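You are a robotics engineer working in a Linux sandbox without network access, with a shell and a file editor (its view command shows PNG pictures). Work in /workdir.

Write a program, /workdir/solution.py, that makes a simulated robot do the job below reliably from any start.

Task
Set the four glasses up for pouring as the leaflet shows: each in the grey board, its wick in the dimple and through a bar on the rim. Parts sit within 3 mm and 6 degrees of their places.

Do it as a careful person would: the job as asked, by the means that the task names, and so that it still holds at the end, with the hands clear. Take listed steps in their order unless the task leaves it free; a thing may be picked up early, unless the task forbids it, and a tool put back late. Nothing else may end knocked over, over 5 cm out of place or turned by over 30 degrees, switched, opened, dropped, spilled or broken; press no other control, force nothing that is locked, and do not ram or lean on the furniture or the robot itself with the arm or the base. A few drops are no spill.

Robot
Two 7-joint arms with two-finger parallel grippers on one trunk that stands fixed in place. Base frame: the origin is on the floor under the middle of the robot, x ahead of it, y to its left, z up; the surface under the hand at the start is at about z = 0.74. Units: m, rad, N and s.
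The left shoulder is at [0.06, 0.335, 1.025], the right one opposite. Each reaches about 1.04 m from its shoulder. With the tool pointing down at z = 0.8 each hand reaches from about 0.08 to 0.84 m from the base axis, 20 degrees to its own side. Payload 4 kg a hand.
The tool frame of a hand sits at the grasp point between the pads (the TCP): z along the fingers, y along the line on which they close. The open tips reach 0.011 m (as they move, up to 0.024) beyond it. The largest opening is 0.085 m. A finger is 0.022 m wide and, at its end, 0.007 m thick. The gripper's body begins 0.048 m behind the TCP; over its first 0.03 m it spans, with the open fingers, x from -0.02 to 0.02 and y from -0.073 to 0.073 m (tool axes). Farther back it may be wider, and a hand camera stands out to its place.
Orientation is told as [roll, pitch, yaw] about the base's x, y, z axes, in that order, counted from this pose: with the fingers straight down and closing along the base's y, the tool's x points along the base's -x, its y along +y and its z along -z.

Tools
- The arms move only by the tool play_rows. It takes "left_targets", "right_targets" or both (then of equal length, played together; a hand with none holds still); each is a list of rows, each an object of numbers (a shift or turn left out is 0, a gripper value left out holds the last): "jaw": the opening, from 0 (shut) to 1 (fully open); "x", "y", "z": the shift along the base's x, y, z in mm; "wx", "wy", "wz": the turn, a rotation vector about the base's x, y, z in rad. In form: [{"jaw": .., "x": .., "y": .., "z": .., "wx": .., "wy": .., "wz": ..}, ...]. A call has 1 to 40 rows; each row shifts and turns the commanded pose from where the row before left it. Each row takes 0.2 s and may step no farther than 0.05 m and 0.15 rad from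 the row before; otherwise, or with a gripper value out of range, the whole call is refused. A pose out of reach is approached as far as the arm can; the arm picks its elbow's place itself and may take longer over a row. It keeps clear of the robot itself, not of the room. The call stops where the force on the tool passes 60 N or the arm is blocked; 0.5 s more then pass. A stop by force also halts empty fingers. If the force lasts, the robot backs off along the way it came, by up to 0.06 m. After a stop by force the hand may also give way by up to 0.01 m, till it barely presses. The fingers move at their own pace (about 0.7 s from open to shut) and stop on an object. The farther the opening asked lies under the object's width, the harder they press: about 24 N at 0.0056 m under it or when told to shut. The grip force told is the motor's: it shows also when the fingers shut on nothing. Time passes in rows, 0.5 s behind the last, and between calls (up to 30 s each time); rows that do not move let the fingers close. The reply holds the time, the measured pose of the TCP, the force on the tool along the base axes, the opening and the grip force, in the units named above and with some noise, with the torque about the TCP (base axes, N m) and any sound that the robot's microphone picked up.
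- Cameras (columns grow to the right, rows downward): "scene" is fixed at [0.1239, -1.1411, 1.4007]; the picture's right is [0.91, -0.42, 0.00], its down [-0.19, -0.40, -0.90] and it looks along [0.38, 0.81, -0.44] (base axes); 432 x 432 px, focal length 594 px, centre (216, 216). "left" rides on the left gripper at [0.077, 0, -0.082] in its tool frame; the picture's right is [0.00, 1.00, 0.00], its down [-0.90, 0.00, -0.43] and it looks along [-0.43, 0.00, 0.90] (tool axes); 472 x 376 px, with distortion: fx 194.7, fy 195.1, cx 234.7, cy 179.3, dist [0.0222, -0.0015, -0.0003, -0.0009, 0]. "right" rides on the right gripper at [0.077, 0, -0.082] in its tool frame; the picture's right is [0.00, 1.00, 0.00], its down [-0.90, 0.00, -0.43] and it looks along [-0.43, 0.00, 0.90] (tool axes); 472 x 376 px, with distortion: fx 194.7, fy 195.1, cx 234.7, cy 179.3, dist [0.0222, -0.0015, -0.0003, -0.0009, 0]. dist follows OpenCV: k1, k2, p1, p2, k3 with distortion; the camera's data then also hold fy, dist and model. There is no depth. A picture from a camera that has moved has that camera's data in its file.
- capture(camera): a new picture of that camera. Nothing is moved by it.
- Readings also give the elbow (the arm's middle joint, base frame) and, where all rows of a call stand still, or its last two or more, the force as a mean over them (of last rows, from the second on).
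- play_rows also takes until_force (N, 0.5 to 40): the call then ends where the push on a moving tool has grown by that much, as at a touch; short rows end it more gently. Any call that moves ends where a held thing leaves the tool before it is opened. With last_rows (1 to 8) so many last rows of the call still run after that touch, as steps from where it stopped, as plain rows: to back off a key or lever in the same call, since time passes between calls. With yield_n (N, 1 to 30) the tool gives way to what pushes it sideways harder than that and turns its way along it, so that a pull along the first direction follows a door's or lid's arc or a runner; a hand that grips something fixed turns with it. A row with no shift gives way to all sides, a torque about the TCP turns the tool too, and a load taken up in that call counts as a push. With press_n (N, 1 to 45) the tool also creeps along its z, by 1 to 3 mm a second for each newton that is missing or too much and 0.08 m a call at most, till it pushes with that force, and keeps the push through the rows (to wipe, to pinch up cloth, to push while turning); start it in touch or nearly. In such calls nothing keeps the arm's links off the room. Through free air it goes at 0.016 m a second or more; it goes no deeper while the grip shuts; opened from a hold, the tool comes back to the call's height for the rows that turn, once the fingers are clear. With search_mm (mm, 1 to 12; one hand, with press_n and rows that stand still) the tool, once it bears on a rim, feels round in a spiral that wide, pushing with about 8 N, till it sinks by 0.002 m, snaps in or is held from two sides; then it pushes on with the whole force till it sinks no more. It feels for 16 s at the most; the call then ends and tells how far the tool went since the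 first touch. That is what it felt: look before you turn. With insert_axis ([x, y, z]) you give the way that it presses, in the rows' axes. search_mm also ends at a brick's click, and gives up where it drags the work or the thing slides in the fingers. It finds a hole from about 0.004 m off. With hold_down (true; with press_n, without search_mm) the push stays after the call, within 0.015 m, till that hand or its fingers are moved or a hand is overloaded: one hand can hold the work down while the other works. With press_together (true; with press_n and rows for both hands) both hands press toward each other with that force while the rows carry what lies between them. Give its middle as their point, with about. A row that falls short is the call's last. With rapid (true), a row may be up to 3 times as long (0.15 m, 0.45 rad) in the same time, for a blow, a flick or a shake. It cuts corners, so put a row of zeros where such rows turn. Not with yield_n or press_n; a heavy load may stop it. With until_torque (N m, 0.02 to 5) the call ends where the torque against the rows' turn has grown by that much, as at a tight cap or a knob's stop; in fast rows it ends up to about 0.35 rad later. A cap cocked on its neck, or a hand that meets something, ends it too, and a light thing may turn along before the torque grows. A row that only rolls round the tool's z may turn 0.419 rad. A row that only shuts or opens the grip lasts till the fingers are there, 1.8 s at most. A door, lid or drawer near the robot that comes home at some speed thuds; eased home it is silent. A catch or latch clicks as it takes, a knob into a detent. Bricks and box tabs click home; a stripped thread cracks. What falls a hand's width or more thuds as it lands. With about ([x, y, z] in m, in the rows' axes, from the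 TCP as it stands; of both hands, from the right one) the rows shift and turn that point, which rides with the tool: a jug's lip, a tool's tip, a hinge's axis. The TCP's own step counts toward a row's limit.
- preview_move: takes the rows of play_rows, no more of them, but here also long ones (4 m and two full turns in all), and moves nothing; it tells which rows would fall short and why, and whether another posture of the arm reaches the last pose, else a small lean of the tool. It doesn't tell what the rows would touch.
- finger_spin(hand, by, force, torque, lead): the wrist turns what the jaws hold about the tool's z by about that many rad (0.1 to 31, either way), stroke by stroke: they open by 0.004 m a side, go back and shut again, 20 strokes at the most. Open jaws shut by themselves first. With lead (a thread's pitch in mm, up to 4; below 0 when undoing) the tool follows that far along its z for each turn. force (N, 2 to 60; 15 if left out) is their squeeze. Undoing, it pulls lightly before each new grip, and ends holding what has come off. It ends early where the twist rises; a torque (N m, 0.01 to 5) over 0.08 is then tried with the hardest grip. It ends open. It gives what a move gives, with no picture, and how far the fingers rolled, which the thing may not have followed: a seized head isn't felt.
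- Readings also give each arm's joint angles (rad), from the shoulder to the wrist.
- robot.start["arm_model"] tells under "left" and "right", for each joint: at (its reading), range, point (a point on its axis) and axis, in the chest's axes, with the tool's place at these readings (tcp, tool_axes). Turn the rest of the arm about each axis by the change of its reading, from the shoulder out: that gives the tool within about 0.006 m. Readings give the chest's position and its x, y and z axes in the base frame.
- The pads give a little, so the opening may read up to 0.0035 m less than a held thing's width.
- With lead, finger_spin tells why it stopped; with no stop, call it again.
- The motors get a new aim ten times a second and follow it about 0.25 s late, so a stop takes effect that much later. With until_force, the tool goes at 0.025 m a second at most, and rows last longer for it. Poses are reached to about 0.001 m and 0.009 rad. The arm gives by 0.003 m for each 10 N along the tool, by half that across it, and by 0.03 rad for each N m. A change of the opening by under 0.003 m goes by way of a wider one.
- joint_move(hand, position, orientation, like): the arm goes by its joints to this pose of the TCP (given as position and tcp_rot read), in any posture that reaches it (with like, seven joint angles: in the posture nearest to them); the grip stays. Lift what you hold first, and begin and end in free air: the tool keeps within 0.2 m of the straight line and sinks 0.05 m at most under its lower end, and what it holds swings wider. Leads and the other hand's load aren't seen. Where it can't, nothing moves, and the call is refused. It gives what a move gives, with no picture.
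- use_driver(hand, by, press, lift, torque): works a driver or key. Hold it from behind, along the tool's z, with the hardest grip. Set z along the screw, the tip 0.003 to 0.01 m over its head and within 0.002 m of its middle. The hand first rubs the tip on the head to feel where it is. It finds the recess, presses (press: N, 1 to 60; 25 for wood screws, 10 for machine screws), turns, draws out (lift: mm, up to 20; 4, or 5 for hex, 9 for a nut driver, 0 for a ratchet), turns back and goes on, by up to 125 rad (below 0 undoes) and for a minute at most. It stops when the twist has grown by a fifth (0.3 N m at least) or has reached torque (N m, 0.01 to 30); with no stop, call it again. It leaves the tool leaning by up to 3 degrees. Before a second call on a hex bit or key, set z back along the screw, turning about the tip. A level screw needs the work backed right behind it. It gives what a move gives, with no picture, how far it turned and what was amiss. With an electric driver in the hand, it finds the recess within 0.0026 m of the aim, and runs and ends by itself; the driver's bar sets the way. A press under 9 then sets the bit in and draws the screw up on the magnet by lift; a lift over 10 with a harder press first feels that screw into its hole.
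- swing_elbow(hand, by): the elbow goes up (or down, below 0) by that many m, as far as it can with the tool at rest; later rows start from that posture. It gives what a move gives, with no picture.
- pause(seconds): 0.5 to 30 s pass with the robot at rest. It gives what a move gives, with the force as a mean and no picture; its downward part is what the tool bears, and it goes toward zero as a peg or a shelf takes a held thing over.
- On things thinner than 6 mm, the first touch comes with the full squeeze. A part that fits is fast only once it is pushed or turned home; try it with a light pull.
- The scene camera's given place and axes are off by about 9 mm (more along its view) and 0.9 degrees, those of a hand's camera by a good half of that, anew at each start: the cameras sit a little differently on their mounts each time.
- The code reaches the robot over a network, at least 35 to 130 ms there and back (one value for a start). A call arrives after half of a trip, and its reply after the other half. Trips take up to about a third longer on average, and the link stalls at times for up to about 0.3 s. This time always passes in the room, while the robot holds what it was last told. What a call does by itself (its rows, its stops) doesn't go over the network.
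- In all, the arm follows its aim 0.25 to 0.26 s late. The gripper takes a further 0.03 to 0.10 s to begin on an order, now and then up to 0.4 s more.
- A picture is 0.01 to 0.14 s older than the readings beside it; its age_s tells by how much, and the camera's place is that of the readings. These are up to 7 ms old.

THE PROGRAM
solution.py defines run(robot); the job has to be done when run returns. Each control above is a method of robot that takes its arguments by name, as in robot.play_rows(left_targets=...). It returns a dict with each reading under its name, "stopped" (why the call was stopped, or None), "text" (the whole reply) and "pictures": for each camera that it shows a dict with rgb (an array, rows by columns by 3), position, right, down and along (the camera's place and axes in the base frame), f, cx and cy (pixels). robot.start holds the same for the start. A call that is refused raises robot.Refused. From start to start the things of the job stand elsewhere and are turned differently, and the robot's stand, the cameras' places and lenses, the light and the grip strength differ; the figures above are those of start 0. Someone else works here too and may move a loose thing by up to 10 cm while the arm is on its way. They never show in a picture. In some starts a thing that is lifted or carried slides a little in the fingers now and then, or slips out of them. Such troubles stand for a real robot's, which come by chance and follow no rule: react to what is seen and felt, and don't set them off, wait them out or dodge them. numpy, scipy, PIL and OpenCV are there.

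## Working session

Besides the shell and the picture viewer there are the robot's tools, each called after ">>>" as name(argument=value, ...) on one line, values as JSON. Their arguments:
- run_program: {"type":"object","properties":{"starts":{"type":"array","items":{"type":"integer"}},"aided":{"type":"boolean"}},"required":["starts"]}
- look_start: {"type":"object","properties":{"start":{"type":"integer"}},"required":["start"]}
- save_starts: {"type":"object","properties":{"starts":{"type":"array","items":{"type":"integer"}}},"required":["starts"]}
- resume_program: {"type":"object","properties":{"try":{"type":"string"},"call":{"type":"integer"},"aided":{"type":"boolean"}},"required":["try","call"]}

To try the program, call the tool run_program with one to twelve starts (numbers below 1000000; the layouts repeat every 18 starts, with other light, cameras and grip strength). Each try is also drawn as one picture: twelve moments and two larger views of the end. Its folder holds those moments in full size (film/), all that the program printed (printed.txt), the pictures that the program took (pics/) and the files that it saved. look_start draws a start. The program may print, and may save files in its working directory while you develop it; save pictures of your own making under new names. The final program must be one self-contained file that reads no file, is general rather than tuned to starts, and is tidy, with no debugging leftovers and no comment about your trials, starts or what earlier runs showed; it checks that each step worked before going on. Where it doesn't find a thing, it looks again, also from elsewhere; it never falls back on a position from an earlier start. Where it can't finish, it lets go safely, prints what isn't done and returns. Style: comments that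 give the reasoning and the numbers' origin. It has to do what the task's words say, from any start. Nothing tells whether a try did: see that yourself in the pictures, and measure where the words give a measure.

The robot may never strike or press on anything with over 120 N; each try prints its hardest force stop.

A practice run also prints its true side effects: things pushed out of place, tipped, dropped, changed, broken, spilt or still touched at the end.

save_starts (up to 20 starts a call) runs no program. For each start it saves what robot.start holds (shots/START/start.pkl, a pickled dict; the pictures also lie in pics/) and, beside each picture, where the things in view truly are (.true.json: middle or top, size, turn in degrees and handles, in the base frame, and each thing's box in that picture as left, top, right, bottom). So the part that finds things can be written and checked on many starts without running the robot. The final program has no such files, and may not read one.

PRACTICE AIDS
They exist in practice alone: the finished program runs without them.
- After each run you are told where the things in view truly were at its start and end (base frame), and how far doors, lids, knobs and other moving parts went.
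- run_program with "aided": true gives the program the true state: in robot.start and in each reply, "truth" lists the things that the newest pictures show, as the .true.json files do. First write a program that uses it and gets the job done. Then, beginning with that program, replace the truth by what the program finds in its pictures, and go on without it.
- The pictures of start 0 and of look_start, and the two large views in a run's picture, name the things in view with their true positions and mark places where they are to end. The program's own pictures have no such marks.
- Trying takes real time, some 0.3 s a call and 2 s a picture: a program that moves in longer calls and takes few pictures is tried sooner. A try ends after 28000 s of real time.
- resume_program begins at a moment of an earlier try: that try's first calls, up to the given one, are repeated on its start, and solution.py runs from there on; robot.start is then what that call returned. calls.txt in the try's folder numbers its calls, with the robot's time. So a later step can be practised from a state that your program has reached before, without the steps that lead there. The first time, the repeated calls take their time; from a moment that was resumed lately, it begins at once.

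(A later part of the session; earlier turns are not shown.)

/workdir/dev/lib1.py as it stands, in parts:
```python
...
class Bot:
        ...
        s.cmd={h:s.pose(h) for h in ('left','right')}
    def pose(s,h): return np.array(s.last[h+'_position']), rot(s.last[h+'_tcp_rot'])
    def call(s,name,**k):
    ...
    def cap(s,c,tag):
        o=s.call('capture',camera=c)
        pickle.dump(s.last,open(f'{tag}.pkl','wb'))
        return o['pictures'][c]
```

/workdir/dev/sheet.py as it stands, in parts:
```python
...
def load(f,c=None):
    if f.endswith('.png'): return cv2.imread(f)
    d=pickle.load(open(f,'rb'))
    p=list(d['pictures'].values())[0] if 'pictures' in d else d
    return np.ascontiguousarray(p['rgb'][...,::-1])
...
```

View /workdir/v/a.png

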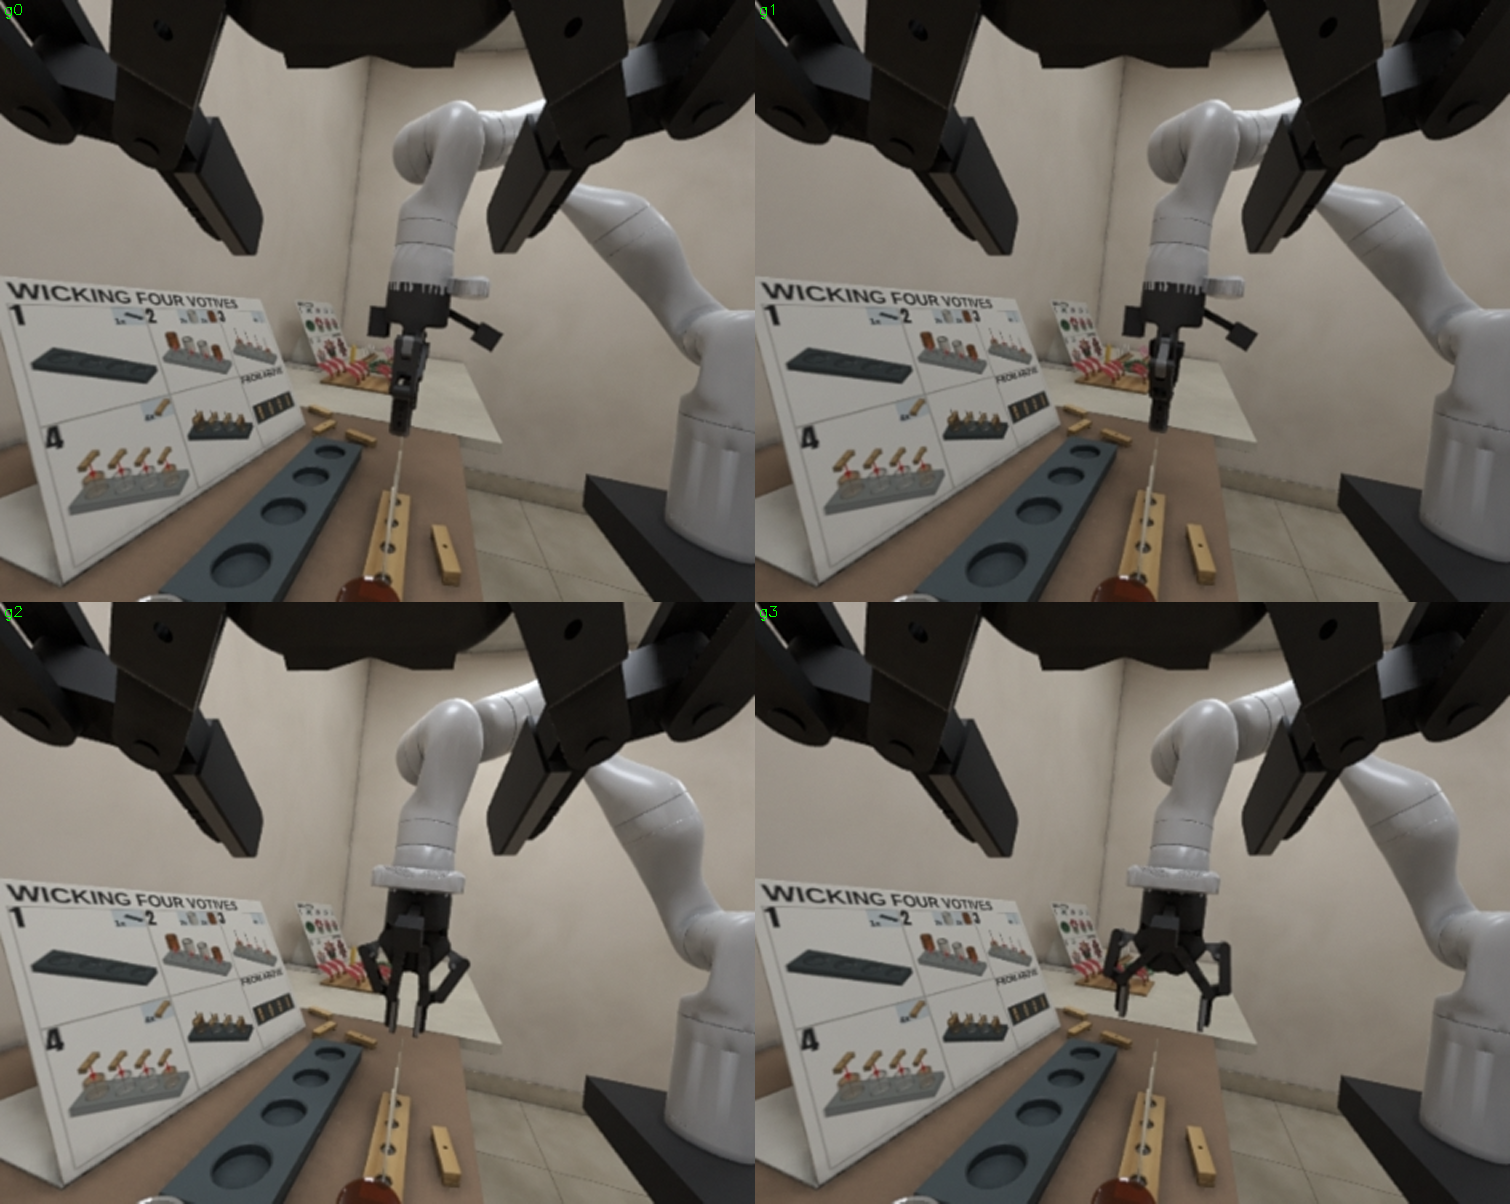

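View /workdir/v/b.png

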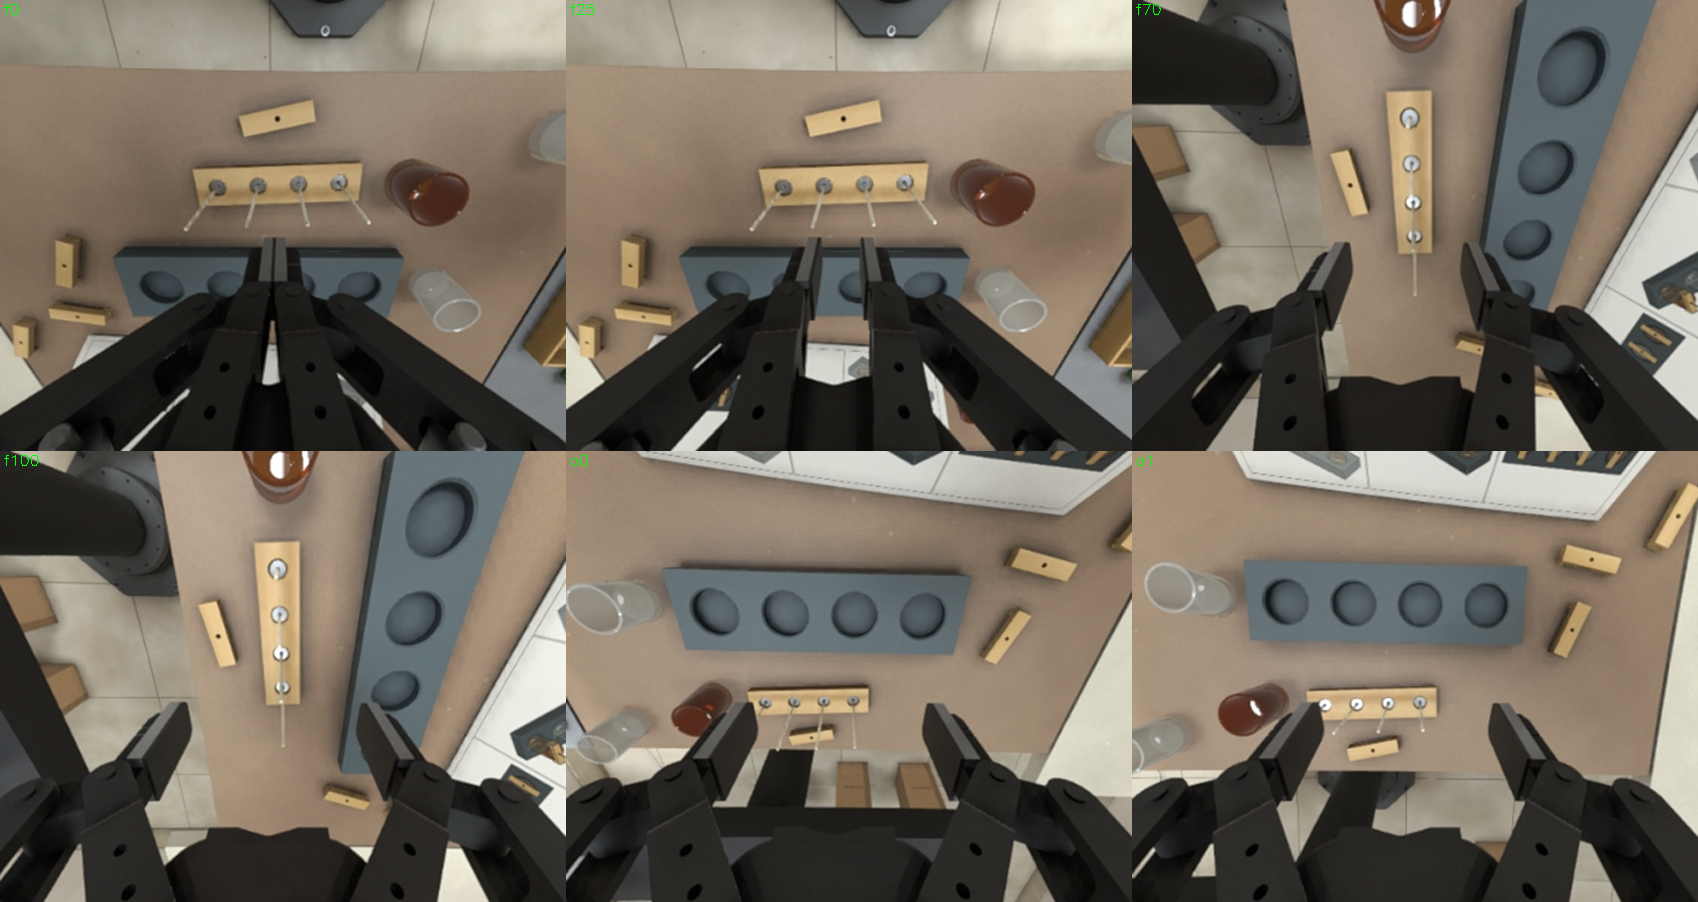

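```bash
cd /workdir; cat > dev/cam0.py <<'E'
import numpy as np,pickle,cv2
from scipy.spatial.transform import Rotation as Ro
R0=np.diag([-1.,1,-1])
def rot(rpy): return Ro.from_euler('xyz',rpy).as_matrix()@R0
def L(f):
    d=pickle.load(open(f,'rb')); c=list(d['pictures'])[0]; return d,d['pictures'][c]
def K(p): return np.array([[p['f'],0,p['cx']],[0,p.get('fy',p['f']),p['cy']],[0,0,1]]),np.array(p.get('dist',np.zeros(5)),float)
def proj(p,X):
    X=np.asarray(X,float); A=np.array([p['right'],p['down'],p['along']]); q=(X.reshape(-1,3)-p['position'])@A.T
    q[:,2]=np.maximum(q[:,2],1e-3)
    uv,_=cv2.projectPoints(q,np.zeros(3),np.zeros(3),*K(p)); return uv.reshape(X.shape[:-1]+(2,))
def plane(p,O,U,V,us,vs):
    X=np.array(O)+us[None,:,None]*np.array(U)+vs[:,None,None]*np.array(V)
    uv=proj(p,X).astype(np.float32)
    return cv2.remap(np.ascontiguousarray(p['rgb'][...,::-1]),uv[...,0],uv[...,1],cv2.INTER_CUBIC)
def grid(im,us,vs,st):
    for i,u in enumerate(us):
        if abs(u/st-round(u/st))<1e-6: cv2.line(im,(i,0),(i,im.shape[0]),(0,255,0) if abs(u)>1e-9 else (0,0,255),1); cv2.putText(im,f'{u*1e3:.0f}',(i+2,12),0,0.4,(0,0,255),1)
    for i,u in enumerate(vs):
        if abs(u/st-round(u/st))<1e-6: cv2.line(im,(0,i),(im.shape[1],i),(0,255,0) if abs(u)>1e-9 else (0,0,255),1); cv2.putText(im,f'{u*1e3:.0f}',(2,i-2),0,0.4,(0,0,255),1)
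    return im
E
cat > dev/t1.py <<'E'
import sys; sys.path.insert(0,'dev')
from cam0 import *
out=[]
for f,ax in (('g1',0),('g2',1),('g3',1)):
    d,p=L(f'runs/004_start4/{f}.pkl'); R=rot(d['right_tcp_rot']); O=d['right_position']
    us=np.arange(-120,120,.5)/1e3; vs=np.arange(-350,50,.5)/1e3
    im=plane(p,O,R[:,ax],R[:,2],us,vs); im=(255*(im/255.)**0.6).astype(np.uint8)
    out.append(grid(im,us,vs,0.04))
cv2.imwrite('v/a.png',np.hstack(out))
E
python3 dev/t1.py
```

```text
(no output)
```

View /workdir/v/a.png

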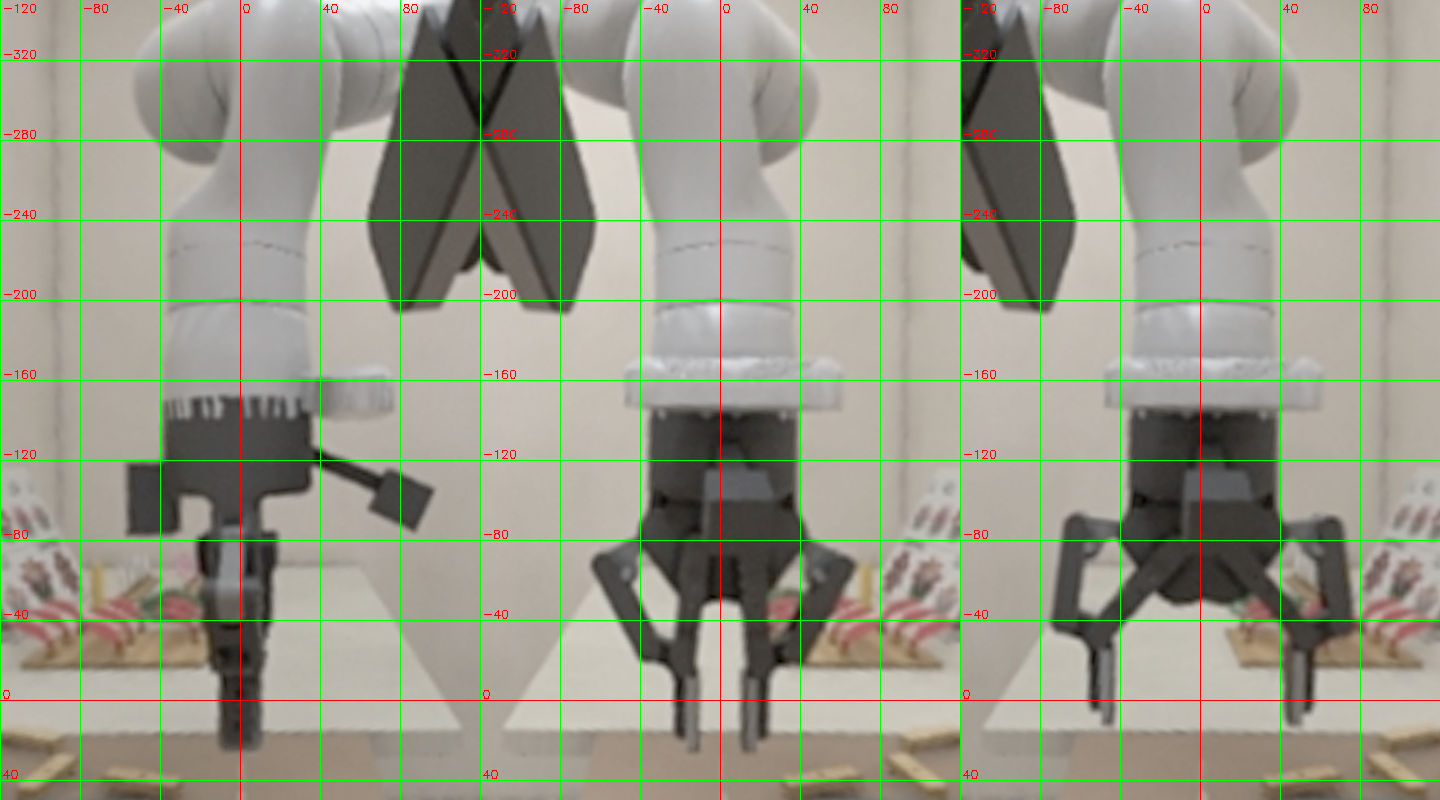

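```bash
cd /workdir; cat > dev/t1.py <<'E'
import sys; sys.path.insert(0,'dev')
from cam0 import *
out=[]
def G(f,O,a,w,h,res,st):
    d,p=L(f); U=[np.cos(a),np.sin(a),0]; V=[np.sin(a),-np.cos(a),0]
    us=np.arange(-w,w,res)/1e3; vs=np.arange(-h,h,res)/1e3
    im=plane(p,O,U,V,us,vs); im=(255*(im/255.)**0.8).astype(np.uint8); g=grid(im.copy(),us,vs,st)
    return cv2.addWeighted(im,.75,g,.25,0)
out.append(G('runs/004_start4/o1.pkl',[.63,-.17,.765],np.pi/2,180,60,.25,.01))
out.append(G('runs/003_start4/board0.pkl',[.63,-.17,.765],np.pi/2,180,60,.25,.01))
out.append(np.hstack([G('runs/003_start4/bar0.pkl',[.603,-.402,.755],np.radians(-21),45,25,.125,.005),G('runs/003_start4/glass0.pkl',[.637,.049,.798],0,45,25,.125,.005)]))
cv2.imwrite('v/a.png',np.vstack(out))
E
python3 dev/t1.py
```

```text
(no output)
```

View /workdir/v/a.png

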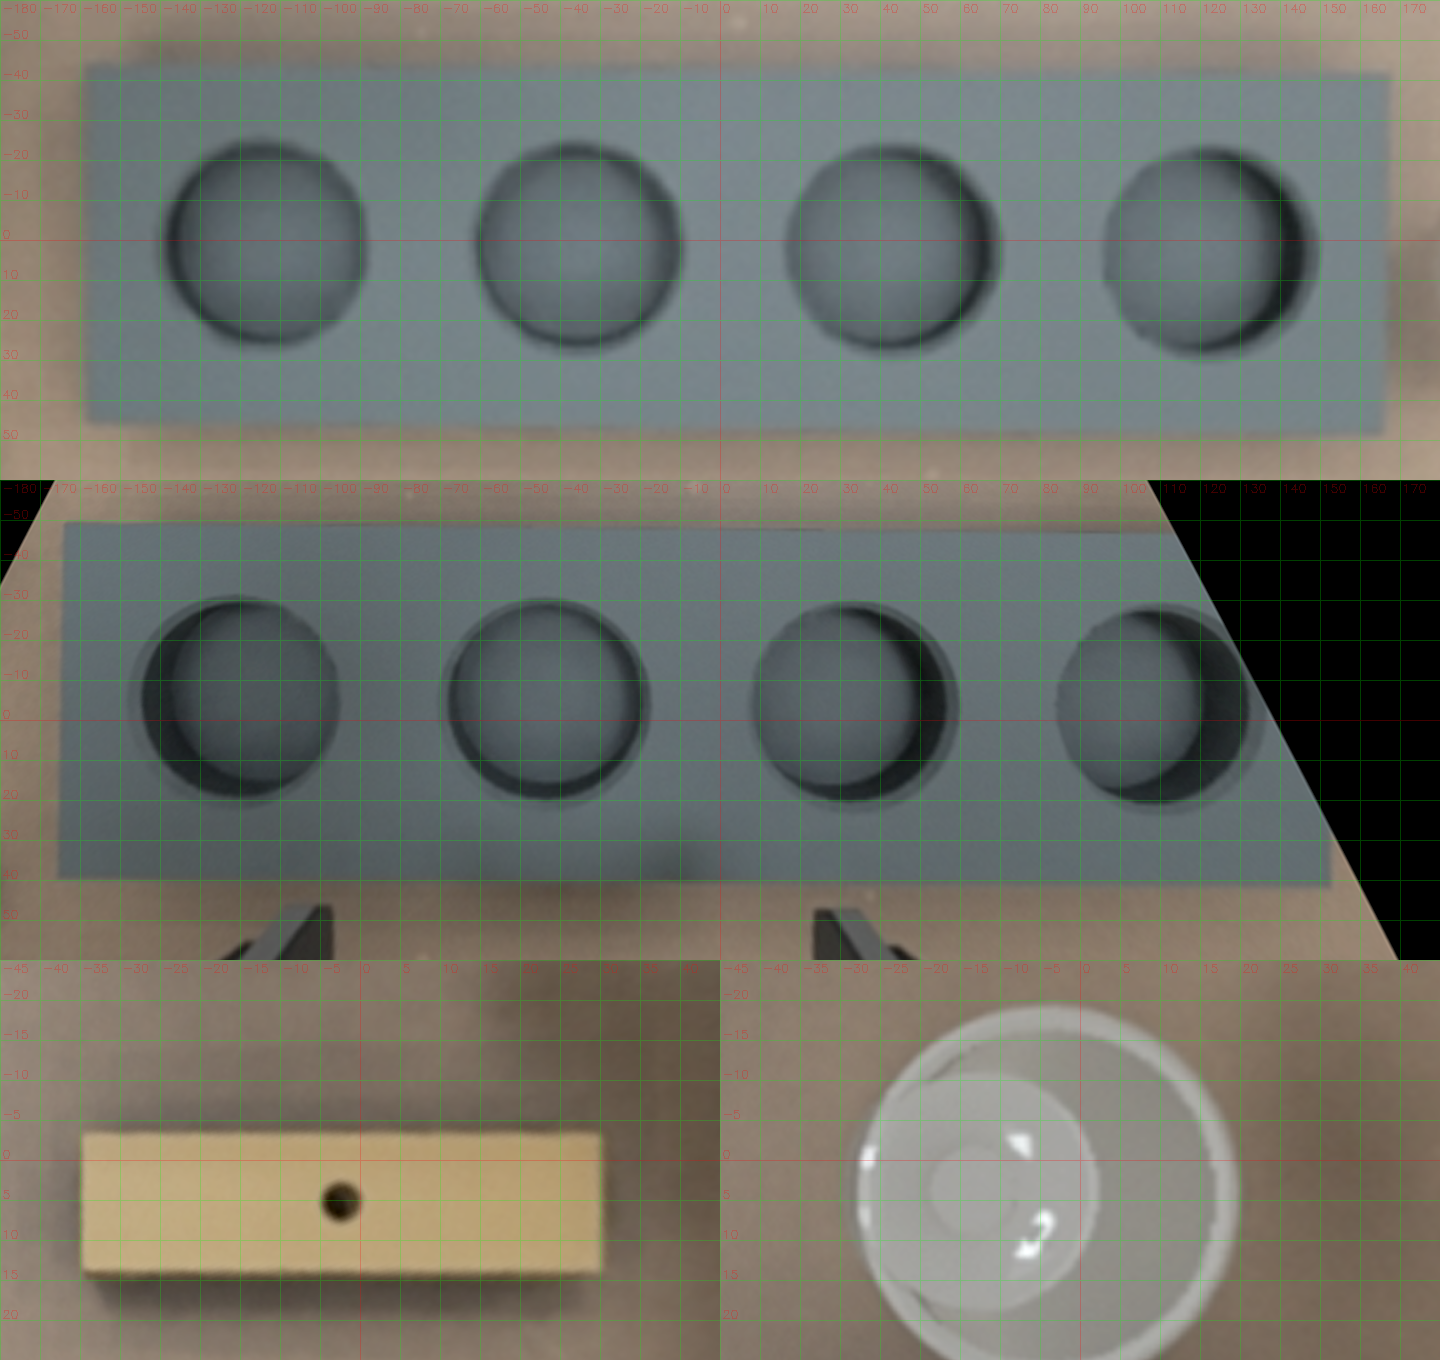

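```bash
cd /workdir; cat > dev/t1.py <<'E'
import sys,glob; sys.path.insert(0,'dev')
from cam0 import *
M=[];A=[]
for f in glob.glob('runs/00[34]_start4/*.pkl')+glob.glob('shots/*/start.pkl'):
    d=pickle.load(open(f,'rb'))
    for c,p in d['pictures'].items():
        if c=='scene': continue
        R=rot(d[c+'_tcp_rot']); M.append(R.T@(p['position']-np.array(d[c+'_position']))); A.append(np.array([p['right'],p['down'],p['along']])@R)
print(np.mean(M,0),np.std(M,0)); print(np.mean(A,0),np.std(A,0))
for i in range(18):
    d=pickle.load(open(f'shots/{i}/start.pkl','rb')); print([(c,p['f'],p.get('fy'),p['cx'],p['cy'],p.get('dist',[0])[0]) for c,p in d['pictures'].items()])
import cv2
ims=[]
for i in range(18):
    d=pickle.load(open(f'shots/{i}/start.pkl','rb')); p=d['pictures']['scene']
    t=[t for t in __import__('json').load(open(f'shots/{i}/pics/000_scene.true.json'))['things'] if t['name']=='pouring board']
    bx,by=t[0]['centre'][:2] if t else (.73,-.17)
    uv=proj(p,[bx+.22,by-.03,.9]).astype(int); im=cv2.copyMakeBorder(p['rgb'][...,::-1],100,100,100,100,0)
    ims.append(cv2.resize(im[uv[1]+30:uv[1]+150,uv[0]+30:uv[0]+170],None,fx=2,fy=2,interpolation=cv2.INTER_CUBIC))
cv2.imwrite('v/a.png',np.vstack([np.hstack(ims[r*6:r*6+6]) for r in range(3)]))
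E
python3 dev/t1.py
```

```text
[ 0.07691291 -0.00010087 -0.08162563] [0.00034838 0.0003102  0.00040172]
[[-3.81456448e-04  1.00000492e+00  5.57915541e-05]
 [-9.02658451e-01 -3.13367120e-04 -4.30352339e-01]
 [-4.30351254e-01 -2.20344996e-04  9.02665959e-01]] [[9.05784515e-04 1.24948733e-05 9.06234966e-04]
 [4.41890625e-04 8.69394527e-04 8.98316350e-04]
 [8.96958189e-04 9.50562204e-04 4.35563134e-04]]
[('scene', 593.5, None, 216.0, 216.0, 0), ('right', 194.7, 195.1, 234.7, 179.3, np.float64(0.0222)), ('left', 194.7, 195.1, 234.7, 179.3, np.float64(0.0222))]
[('scene', 431.2, None, 216.0, 216.0, 0), ('right', 194.7, 195.1, 234.7, 179.3, np.float64(0.0222)), ('left', 194.7, 195.1, 234.7, 179.3, np.float64(0.0222))]
[('scene', 423.9, None, 216.0, 216.0, 0), ('right', 194.7, 195.1, 234.7, 179.3, np.float64(0.0222)), ('left', 194.7, 195.1, 234.7, 179.3, np.float64(0.0222))]
[('scene', 401.1, None, 216.0, 216.0, 0), ('right', 194.7, 195.1, 234.7, 179.3, np.float64(0.0222)), ('left', 194.7, 195.1, 234.7, 179.3, np.float64(0.0222))]
[('scene', 490.9, None, 216.0, 216.0, 0), ('right', 194.7, 195.1, 234.7, 179.3, np.float64(0.0222)), ('left', 194.7, 195.1, 234.7, 179.3, np.float64(0.0222))]
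[('scene', 593.5, None, 216.0, 216.0, 0), ('right', 194.7, 195.1, 234.7, 179.3, np.float64(0.0222)), ('left', 194.7, 195.1, 234.7, 179.3, np.float64(0.0222))]
[('scene', 385.0, None, 216.0, 216.0, 0), ('right', 194.7, 195.1, 234.7, 179.3, np.float64(0.0222)), ('left', 194.7, 195.1, 234.7, 179.3, np.float64(0.0222))]
[('scene', 427.4, None, 216.0, 216.0, 0), ('right', 194.7, 195.1, 234.7, 179.3, np.float64(0.0222)), ('left', 194.7, 195.1, 234.7, 179.3, np.float64(0.0222))]
[('scene', 573.9, None, 216.0, 216.0, 0), ('right', 194.7, 195.1, 234.7, 179.3, np.float64(0.0222)), ('left', 194.7, 195.1, 234.7, 179.3, np.float64(0.0222))]
[('scene', 494.8, None, 216.0, 216.0, 0), ('right', 194.7, 195.1, 234.7, 179.3, np.float64(0.0222)), ('left', 194.7, 195.1, 234.7, 179.3, np.float64(0.0222))]
[('scene', 549.6, None, 216.0, 216.0, 0), ('right', 194.7, 195.1, 234.7, 179.3, np.float64(0.0222)), ('left', 194.7, 195.1, 234.7, 179.3, np.float64(0.0222))]
[('scene', 415.1, None, 216.0, 216.0, 0), ('right', 194.7, 195.1, 234.7, 179.3, np.float64(0.0222)), ('left', 194.7, 195.1, 234.7, 179.3, np.float64(0.0222))]
[('scene', 490.0, None, 216.0, 216.0, 0), ('right', 194.7, 195.1, 234.7, 179.3, np.float64(0.0222)), ('left', 194.7, 195.1, 234.7, 179.3, np.float64(0.0222))]
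[('scene', 406.0, None, 216.0, 216.0, 0), ('right', 194.7, 195.1, 234.7, 179.3, np.float64(0.0222)), ('left', 194.7, 195.1, 234.7, 179.3, np.float64(0.0222))]
[('scene', 468.7, None, 216.0, 216.0, 0), ('right', 194.7, 195.1, 234.7, 179.3, np.float64(0.0222)), ('left', 194.7, 195.1, 234.7, 179.3, np.float64(0.0222))]
[('scene', 412.5, None, 216.0, 216.0, 0), ('right', 194.7, 195.1, 234.7, 179.3, np.float64(0.0222)), ('left', 194.7, 195.1, 234.7, 179.3, np.float64(0.0222))]
[('scene', 393.0, None, 216.0, 216.0, 0), ('right', 194.7, 195.1, 234.7, 179.3, np.float64(0.0222)), ('left', 194.7, 195.1, 234.7, 179.3, np.float64(0.0222))]
[('scene', 401.7, None, 216.0, 216.0, 0), ('right', 194.7, 195.1, 234.7, 179.3, np.float64(0.0222)), ('left', 194.7, 195.1, 234.7, 179.3, np.float64(0.0222))]
```

View /workdir/v/a.png

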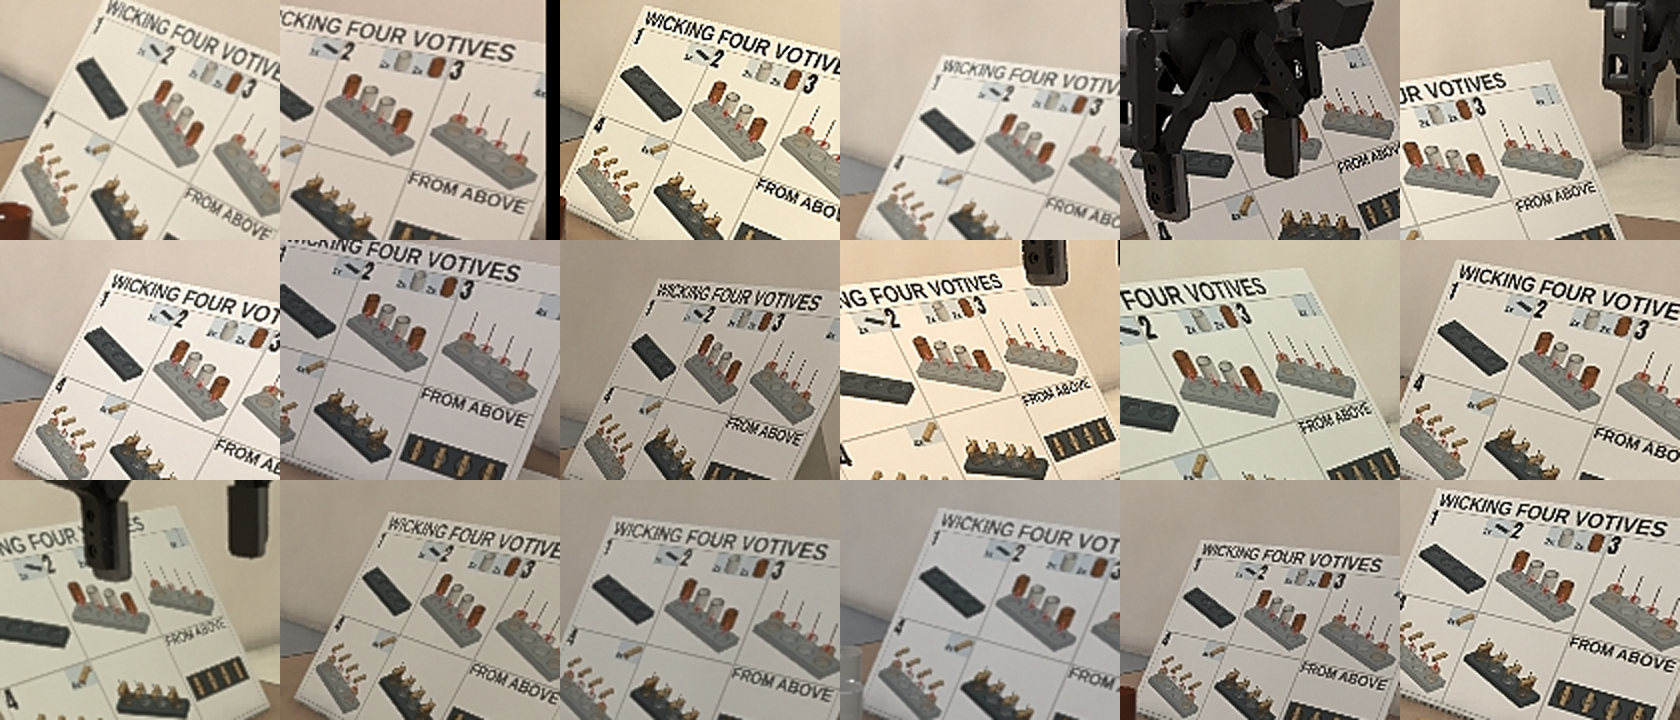

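```bash
cd /workdir; cat > dev/t1.py <<'E'
import sys,glob,os; sys.path.insert(0,'dev')
from cam0 import *
a=np.radians(25.5); N=np.array([[0,1,0],[-np.cos(a),0,-np.sin(a)],[-np.sin(a),0,np.cos(a)]])
for f in sorted(glob.glob('runs/00[34]_start4/*.pkl'),key=lambda f:(f[:8],pickle.load(open(f,'rb'))['time']))+glob.glob('shots/[0-5]/start.pkl'):
    d=pickle.load(open(f,'rb'))
    for c,p in d['pictures'].items():
        if c=='scene': continue
        R=rot(d[c+'_tcp_rot']); A=np.array([p['right'],p['down'],p['along']]); Rc=A.T@N
        print(f[-20:],c,d['time'],d[c+'_position'],d[c+'_tcp_rot'],'dpos',np.round((p['position']-Rc@[.077,0,-.082]-np.array(d[c+'_position']))*1e3,1),'drot',np.round(Ro.from_matrix(Rc@R.T).as_rotvec()*1e3,1))
E
python3 dev/t1.py
```

```text
003_start4/leaf0.pkl right 4.7 [0.6002, -0.1986, 0.9792] [-0.004, -0.698, -0.002] dpos [ 0.4 -0.3 -0.5] drot [ 0.1 -0.1  0.8]
003_start4/leaf1.pkl right 6.4 [0.7395, -0.1208, 0.9397] [0.002, -0.698, 0.005] dpos [ 1.1 -0.2 -0.3] drot [ 0.1 -2.1 -0.2]
003_start4/leaf2.pkl right 8.2 [0.7404, -0.2993, 0.9411] [0.004, -0.703, -0.002] dpos [ 0.3 -1.  -0.2] drot [-1.2 -1.  -2.3]
003_start4/leaf3.pkl right 9.7 [0.7198, -0.2997, 0.8791] [0.004, -0.703, -0.004] dpos [ 0.4 -0.3 -0.2] drot [-1.7  0.  -0.5]
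003_start4/leaf4.pkl right 11.1 [0.7212, -0.1813, 0.8797] [-0.005, -0.695, -0.002] dpos [ 0.1  0.4 -0.6] drot [-0.2 -0.9  1.3]
03_start4/glass0.pkl right 16.8 [0.6792, 0.0488, 0.8294] [0.005, 0.002, 0.003] dpos [-0.  -0.6 -0.6] drot [-1.8 -1.6  0. ]
03_start4/glass1.pkl right 18.2 [0.6377, 0.0486, 0.8307] [0.003, -0.004, 0.004] dpos [ 0.3 -0.5 -0.2] drot [ 1.   2.  -1.4]
03_start4/glass2.pkl right 21.7 [0.5504, -0.0116, 0.8296] [0.004, 0.0, 0.004] dpos [ 0.1 -0.7 -0.4] drot [-1.   0.3 -0.6]
003_start4/wick0.pkl right 24.3 [0.5003, -0.1273, 0.9009] [0.007, -0.004, 0.003] dpos [ 0.2 -0.5 -1. ] drot [-2.   2.1 -1.1]
003_start4/wick1.pkl right 25.5 [0.5018, -0.1285, 0.8596] [0.003, 0.0, 0.003] dpos [-0.2 -0.4 -1. ] drot [0.6 0.8 0.7]
03_start4/board0.pkl right 29.8 [0.6615, -0.2012, 0.8196] [0.005, 0.0, 0.003] dpos [-0.2 -0.3 -0.6] drot [-0.8 -0.3 -0.1]
/003_start4/bar0.pkl right 34.3 [0.6401, -0.4113, 0.7813] [0.005, 0.0, 0.003] dpos [ 0.1 -0.  -0.8] drot [-1.  -0.3 -0.1]
/003_start4/bar1.pkl right 38.1 [0.619, -0.479, 0.8002] [0.002, -0.702, 0.0] dpos [ 0.4 -0.5 -0.6] drot [-1.4 -1.  -1.4]
ns/004_start4/g0.pkl left 27.6 [0.4996, 0.1148, 1.0482] [-0.267, -1.093, -1.138] dpos [-0.3 -0.   0.4] drot [ 0.7 -0.6 -0.8]
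ns/004_start4/g1.pkl left 29.2 [0.4995, 0.1148, 1.0483] [-0.264, -1.091, -1.141] dpos [-0.2 -0.1  0.4] drot [-0.8 -0.7 -0.9]
ns/004_start4/f0.pkl right 29.2 [0.501, -0.15, 0.8993] [0.0, -0.002, 0.0] dpos [-0.1 -0.5 -0.5] drot [-0.2  0.7 -0.9]
s/004_start4/f25.pkl right 30.5 [0.501, -0.15, 0.8993] [0.0, -0.002, 0.0] dpos [-0.1 -0.5 -0.5] drot [-0.2  0.7 -0.8]
ns/004_start4/g2.pkl left 33.9 [0.4995, 0.1148, 1.0483] [-0.264, -1.091, -1.141] dpos [-0.2 -0.1  0.4] drot [-0.8 -0.7 -0.9]
ns/004_start4/g3.pkl left 35.5 [0.4995, 0.1148, 1.0483] [-0.264, -1.091, -1.141] dpos [-0.2 -0.1  0.4] drot [-0.8 -0.7 -0.9]
/004_start4/f100.pkl right 35.5 [0.4994, -0.1493, 0.8992] [0.0, 0.0, -1.569] dpos [ 0.1 -0.5 -0.8] drot [-0.3 -0.1 -1.1]
s/004_start4/f70.pkl right 36.9 [0.4994, -0.1493, 0.8992] [0.0, 0.0, -1.569] dpos [ 0.2 -0.5 -0.7] drot [-0.3 -0.2 -1.1]
ns/004_start4/g4.pkl left 36.9 [0.4995, 0.1148, 1.0483] [-0.264, -1.091, -1.141] dpos [-0.2 -0.1  0.4] drot [-0.8 -0.7 -0.9]
ns/004_start4/o0.pkl right 44.0 [0.6187, -0.1985, 0.9492] [-0.002, 0.0, -3.131] dpos [ 0.   0.2 -0.7] drot [-1.5 -0.2  1.3]
ns/004_start4/o1.pkl right 45.4 [0.5496, -0.1985, 0.949] [0.0, 0.304, -3.133] dpos [-0.2 -0.5 -0.5] drot [-0.8  0.6  0.3]
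shots/3/start.pkl right 0.0 [0.4823, -0.2506, 0.9903] [0.0, 0.0, 0.0] dpos [ 0.2 -0.3 -0.5] drot [-0.1 -0.1  0.2]
shots/3/start.pkl left 0.0 [0.4442, 0.1191, 1.0384] [0.0, 0.0, 0.0] dpos [-0.1  0.2 -0.3] drot [-0.3 -0.1 -0.3]
shots/5/start.pkl right 0.0 [0.4409, -0.1304, 1.0604] [0.002, -0.002, 0.0] dpos [ 0.3  0.3 -0.6] drot [ 0.5  1.2 -2.6]
shots/5/start.pkl left 0.0 [0.483, 0.2493, 1.0432] [0.0, 0.0, 0.0] dpos [ 0.4 -0.6 -0.1] drot [ 1.2 -0.2 -1.8]
shots/2/start.pkl right 0.0 [0.5092, -0.2749, 1.0333] [0.0, -0.002, 0.0] dpos [ 0.2  0.3 -0.8] drot [ 0.6  1.3 -0.1]
shots/2/start.pkl left 0.0 [0.5227, 0.1478, 0.9968] [0.0, 0.0, 0.004] dpos [-0.  -0.3 -0.2] drot [ 0.8  1.8 -0.6]
shots/0/start.pkl right 0.0 [0.5043, -0.2025, 0.9889] [0.0, 0.0, 0.0] dpos [-0.2 -0.3 -0.5] drot [-0.9  1.2  0. ]
shots/0/start.pkl left 0.0 [0.4287, 0.1664, 1.0561] [0.0, 0.0, 0.0] dpos [-0.2  0.5 -0. ] drot [-0.5  1.4 -0.2]
shots/4/start.pkl right 0.0 [0.4866, -0.2425, 1.0267] [0.0, -0.002, 0.0] dpos [-0.2 -0.3 -0.8] drot [ 0.   0.9 -0.7]
shots/4/start.pkl left 0.0 [0.4991, 0.2154, 1.0309] [0.0, 0.0, 0.0] dpos [-0.1  0.3  0.1] drot [-0.7 -0.5 -1.2]
shots/1/start.pkl right 0.0 [0.4682, -0.276, 1.0707] [0.0, 0.0, 0.0] dpos [ 0.1  0.2 -0.6] drot [ 0.3  0.  -1.5]
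shots/1/start.pkl left 0.0 [0.5003, 0.2119, 1.0534] [0.0, 0.0, 0.0] dpos [-1.5 -0.3 -0.9] drot [-0.2  0.4 -1.2]
```

```bash
cd /workdir; cat > dev/core1.py <<'E'
import numpy as np, pickle, cv2, time
from scipy.spatial.transform import Rotation as Ro
DEG=np.pi/180
UP=np.array([0,0,1.])
def att(a): return Ro.from_euler('ZXY',[a[0],a[2],-a[1]]).as_matrix()@np.diag([1.,-1,-1])
def wrap(a,per=2*np.pi): return (a+per/2)%per-per/2
class Arm:
    def __init__(s,robot,side):
        s.r=robot; s.side=side; s.az=np.pi; s.read(robot.start); s.shoulder=np.array([.06,.335 if side=='left' else -.335,1.025])
        s.n=0
    def read(s,o):
        h=s.side; s.o=o
        s.p=np.array(o[h+'_position']); s.R=Ro.from_euler('xyz',o[h+'_tcp_rot']).as_matrix()@np.diag([-1.,1,-1]); s.gap=o[h+'_finger_gap']; s.F=np.array(o[h+'_contact_force'])
        az,roll,l=Ro.from_matrix(s.R@np.diag([1.,-1,-1])).as_euler('ZXY'); s.az+=wrap(az-s.az); s.a=np.array([s.az,-l,roll])
    def go(s,*way,gap=None,step=0.04,**k):
        p,a=s.p,s.a; rows=[]
        for q,b in way:
            q=np.array(q,float); b=a if b is None else np.array(b,float)
            n=int(max(1,np.ceil(np.linalg.norm(q-p)/step),np.ceil(np.linalg.norm(b-a)/.12)))
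            for i in range(n):
                w=Ro.from_matrix(att(a+(b-a)*(i+1)/n)@att(a+(b-a)*i/n).T).as_rotvec()
                rows.append(dict(zip(('x','y','z','wx','wy','wz'),map(float,[*((q-p)*1e3/n),*w]))))
            p,a=q,b
        if gap is not None: rows[0]['jaw']=float(min(1,gap/.085))
        for i in range(0,len(rows),40):
            o=s.r.play_rows(**{s.side+'_targets':rows[i:i+40]},**k)
            if i+40>=len(rows) and not o['stopped']: s.az=a[0]
            else: s.az+=sum(r['wz'] for r in rows[i:i+40])*(0.5 if o['stopped'] else 1)
            s.read(o)
            if o['stopped']: break
        err=s.p-p
        extra=[l for l in o['text'].split('\n') if not l.startswith(('left','right','time','chest'))]
        print(f"  go {s.side} t={o['time']} {s.p} a={np.round(s.a/DEG,1)} err={np.round(err*1e3,1)} F={s.F} gap={s.gap} {o[s.side+'_gripper_force']}",extra)
        return o['stopped']
    def settle(s,p,a=None,tol=.0004):
        for i in range(4):
            if np.linalg.norm((s.p-p)[:2])<tol: break
            s.go((p,a if i==0 else None))
    def grip(s,gap):
        s.read(s.r.play_rows(**{s.side+'_targets':[dict(jaw=float(min(1,gap/.085)))]}))
        print('  grip',gap,s.gap,s.o[s.side+'_gripper_force'],s.F,s.p)
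    def reach(s,p,a): return np.linalg.norm(p-.3095*att(a)[:,2]-s.shoulder)
N=[0]
def cap(arm,tag):
    o=arm.r.capture(camera=arm.side); arm.read(o); N[0]+=1
    pickle.dump(o,open(f'p{N[0]:03d}_{tag}.pkl','wb')); return o
def tip(gap): return np.interp(gap,[0,.02,.04,.05,.06,.07,.085],[.024,.0236,.0218,.0203,.0183,.0158,.011])
def boxpts(x0,x1,y0,y1,z0,z1,d=.008):
    g=[np.linspace(a,b,int(np.ceil(abs(b-a)/d))+1) for a,b in ((x0,x1),(y0,y1),(z0,z1))]
    return np.stack(np.meshgrid(*g),-1).reshape(-1,3)
def hand_points(gap):
    t=tip(gap); g=gap/2; P=[boxpts(-.011,.011,g,g+.007,t-.008,t),boxpts(-.011,.011,g,g+.014,t-.04,t-.008)]
    for u in np.linspace(0,1,7):
        z=t-.044-u*.05; y=(g+.033)*(1-u)+.07*u
        P.append(boxpts(-.013-.007*u,.013+.007*u,g*(1-u),y,z,z))
    P=np.vstack(P); P=np.vstack([P,P*[1,-1,1],boxpts(-.02,.02,-.03,.03,-.048,-.048),boxpts(.064,.097,-.014,.014,-.11,-.084,.012),boxpts(-.057,-.03,-.02,.02,-.118,-.083,.015),boxpts(.03,.077,-.047,.047,-.165,-.143,.025)])
    k=np.linspace(0,2*np.pi,12,endpoint=False)
    return np.vstack([P]+[np.c_[r*np.cos(k),r*np.sin(k),np.full(12,z)] for r,z in ((.038,-.103),(.038,-.16),(.04,-.22),(.06,-.28))])
def dist(P,o):
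    d=P[...,:2]-o['c'][:2]
    if o['name']=='leaflet':
        n=np.array([-np.sin(o['yaw']*DEG),np.cos(o['yaw']*DEG)]); t=np.array([n[1],-n[0]])
        return np.maximum(np.maximum(-(d@n+.0965)*.9+(P[...,2]-.74)*.42,abs(d@t)-.21),P[...,2]-1.005)
    if 'glass' in o['name'] or o['name']=='tabbed wick': r=np.linalg.norm(d,axis=-1)-(.025 if 'glass' in o['name'] else .004)
    else:
        c,s=np.cos(o['yaw']*DEG),np.sin(o['yaw']*DEG)
        r=np.maximum(abs(d@[c,s])-o['size'][0]/2,abs(d@[-s,c])-o['size'][1]/2)
    h=P[...,2]-o['foot_top_z'][1]
    return np.where((r>0)&(h>0),np.hypot(r,h),np.maximum(r,h))
def clearance(p,a,gap,obs):
    P=hand_points(gap)@att(a).T+p
    return min(dist(P+UP*h,o).min() for o in obs for h in (0,.03))
E
cat > dev/aid1.py <<'E'
W=[]
def upd(o):
    new=[dict(t,c=np.array(t['centre'])) for t in o['truth']]
    for name in set(t['name'] for t in new):
        ns=[t for t in new if t['name']==name]; old=[t for t in W if t['name']==name]
        pairs=sorted((np.linalg.norm(a['c']-b['c']),i,j) for i,a in enumerate(ns) for j,b in enumerate(old)); ui=set();uj=set()
        full=len(old)>={'amber glass':2,'frosted glass':2,'tabbed wick':4,'wick bar':4}.get(name,1)
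        for d,i,j in pairs:
            if i in ui or j in uj or (d>.01 and not full): continue
            ui.add(i);uj.add(j)
            if d>.0025 and not old[j].get('held'): print('MOVED',name,old[j]['c'],ns[i]['c'],ns[i]['tilt'])
            old[j].update(ns[i])
        W.extend(t for i,t in enumerate(ns) if i not in ui)
def see(arm,tag,t=None):
    if t is not None and t.get('held'): t['c']=arm.p+arm.R@t['off']
    upd(cap(arm,tag))
    if t is not None: print('SEE',tag,t['c'],'yaw',t['yaw'],'tilt',t['tilt'],t['foot_top_z'],'in tool',np.round(arm.R.T@(t['c']-arm.p)*1e3,1))
def hold(arm,t): t['held']=True; t['off']=arm.R.T@(t['c']-arm.p)
def camview(arm,cam,a,tag):
    arm.go((np.array(cam)-att(a)@[.077,0,-.082],a)); see(arm,tag)
def tcp_for(point,a,zt,xt=0): return np.array(point)-att(a)@[xt,0,zt]
def run(robot):
    R=Arm(robot,'right'); L=Arm(robot,'left'); upd(robot.start)
    L.go(([.33,.45,1.02],[np.pi,0,0]))
    R.go(([.55,-.2,1.0],[0,25*DEG,0]))
    for x,y in ((.6,-.38),(.6,.0),(.72,-.05),(.72,-.35)): camview(R,[x,y,1.08],np.array([0,25,0])*DEG,'survey')
    B=[t for t in W if t['name']=='pouring board'][0]; bc=B['c']
    for az,l,dy,z in ((0,25,0,.97),(0,40,0,.95),(0,10,0,.97),(-60,25,-.02,1.0),(-90,10,-.08,1.0),(-90,-15,-.12,1.0),(0,25,.03,.93),(60,25,.03,1.0),(90,10,.08,1.0),(90,35,0,1.02),(140,0,0,1.02),(180,-15,0,.99)):
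        a=np.array([az,l,0])*DEG; cam=np.array([bc[0],bc[1]+dy,z])
        if R.reach(cam-att(a)@[.077,0,-.082],a)<.72: camview(R,cam,a,'cal')
    socks=[bc*[1,1,0]+[0,d,.752] for d in (.12,.04,-.04,-.12)]
    def others(t): return [o for o in W if o is not t]
    for name,sk in zip(('amber','frosted','frosted','amber'),socks):
        g=max([t for t in W if t['name']==name+' glass' and not t.get('done')],key=lambda t:t['c'][1])
        def plan():
            best=None
            for az in range(-90,181,15):
                for l in (15,25,35,45):
                    a=np.array([az,l,0])*DEG; p=tcp_for([*g['c'][:2],.786],a,.008)
                    if R.reach(p+UP*.05,a)>.72: continue
                    c=clearance(p,a,.075,others(g)); sc=min(c,.02)*1e3-abs(az)*.02-l*.1
                    if best is None or sc>best[0]: best=(sc,c,p,a)
            print('PLAN',name,g['c'],best); return best[2:]
        p,a=plan(); R.go(([*R.p[:2],max(R.p[2],.92)],None),([*p[:2],.92],a),gap=.075); see(R,'ghigh',g)
        p,a=plan(); R.go(([*p[:2],.90],a),(p+UP*.045,a)); see(R,'gover',g)
        R.go((p,a),until_force=5); see(R,'gat',g); R.grip(0); hold(R,g); see(R,'ggrip',g)
        R.go((p+UP*.03,None)); see(R,'glift',g)
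        a2=np.array([0,a[1],0]); q=sk+[0,0,.029]-att(a2)@g['off']
        R.go(([*p[:2],.91],None),([*q[:2],.91],a2),(q+UP*.02,a2),step=.03); see(R,'ghover',g)
        hold(R,g); q=sk+[0,0,.029]-att(a2)@g['off']; R.settle(q+UP*.018,a2)
        R.go((q-UP*.004,None),until_force=4); see(R,'gdown',g)
        R.grip(.062); g['held']=False; g['done']=True; R.go((R.p+UP*.06,None)); see(R,'gdone',g)
    for sk in socks:
        w=max([t for t in W if t['name']=='tabbed wick' and not t.get('done')],key=lambda t:t['c'][1])
        a=np.array([0,15,0])*DEG; p=tcp_for([*w['c'][:2],.833],a,.014,.002)
        R.go(([*R.p[:2],max(R.p[2],.89)],None),([*p[:2],.89],a),gap=.03); see(R,'wover',w)
        p=tcp_for([*w['c'][:2],.833],a,.014,.002)
        R.go((p+[0,.035,.035],a)); see(R,'wside',w); R.go((p+UP*.035,a))
        R.go((p,a),until_force=5); R.settle(p); see(R,'wat',w); R.grip(0); hold(R,w); see(R,'wgrip',w)
        R.go((p+UP*.02,None)); see(R,'wlift',w); hold(R,w)
        q=sk+[0,0,.0525]-att(a)@w['off']
        R.go(([*p[:2],.965],None),([*q[:2],.965],a),(q+UP*.065,a),step=.03); see(R,'whigh',w)
        R.go((q+UP*.008,a)); see(R,'whover',w); R.settle(q+UP*.006)
        R.go((q-UP*.006,None),until_force=2,step=.002); see(R,'wdown',w)
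        R.grip(.02); w['held']=False; w['done']=True; R.go((R.p+UP*.04,None),gap=.04); see(R,'wdone',w)
    for k,sk in enumerate(socks):
        b=max([t for t in W if t['name']=='wick bar' and not t.get('done')],key=lambda t:t['c'][1])
        def plan():
            best=None
            for az in wrap(b['yaw'],180)+np.array([-180,0,180]):
                if not -100<az<200: continue
                for roll in (0,10,-10,20,-20,30,-30):
                    a=np.array([az,15,roll])*DEG; p=tcp_for([*b['c'][:2],.7495],a,.023)
                    if R.reach(p+UP*.05,a)>.72: continue
                    c=clearance(p,a,.035,others(b)); sc=min(c,.02)*1e3-abs(az)*.02-abs(roll)*.5
                    if best is None or sc>best[0]: best=(sc,c,p,a)
            print('PLAN bar',b['c'],best); return best[2:]
        p,a=plan(); R.go(([*R.p[:2],max(R.p[2],.9)],None),([*p[:2],.9],a),gap=.035); see(R,'bhigh',b)
        p,a=plan(); R.go(([*p[:2],.89],a),(p+UP*.03,a)); see(R,'bover',b)
        R.go((p,a),until_force=5); R.settle(p); R.grip(0); hold(R,b); see(R,'bgrip',b)
        R.go((p+UP*.03,None)); see(R,'blift',b); hold(R,b)
        if k==0:
            R.go(([*p[:2],.92],None),([.5,-.05,1.08],np.array([0,0,0])*DEG))
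            L.go(([.45,.12,1.1],np.array([90,-60,0])*DEG),([.5,.06,1.12],np.array([90,-75,0])*DEG)); cap(L,'under')
            R.go(([.5,-.02,1.08],np.array([0,0,50])*DEG)); cap(L,'under'); cap(R,'under')
            R.go(([.5,-.05,1.08],np.array([0,0,0])*DEG))
            L.go(([.33,.45,1.02],[np.pi,0,0]))
        a2=np.array([0,15,0])*DEG; q=sk+[0,0,.1125]-att(a2)@b['off']
        R.go(([*R.p[:2],max(R.p[2],.9)],None),(q+[0,.025,.02],a2),step=.03); see(R,'bside',b)
        R.go((q+[0,-.025,.0],a2)); see(R,'bside',b)
        R.go((q,a2)); see(R,'bhover',b); R.settle(q-UP*.003)
        R.go((q-UP*.025,None),until_force=2,step=.002); see(R,'bthread',b)
        R.go((q-UP*.058,None),until_force=2.5,step=.004); see(R,'bdown',b)
        R.grip(.026); b['held']=False; b['done']=True; R.go((R.p+UP*.07,None)); see(R,'bdone',b)
    camview(R,[bc[0],bc[1],1.02],np.array([0,25,0])*DEG,'end')
    for t in W: print(t['name'],t['centre'],t['yaw'],t['tilt'],t['foot_top_z'])
E
cat dev/core1.py dev/aid1.py > solution.py
```

```text
(no output)
```

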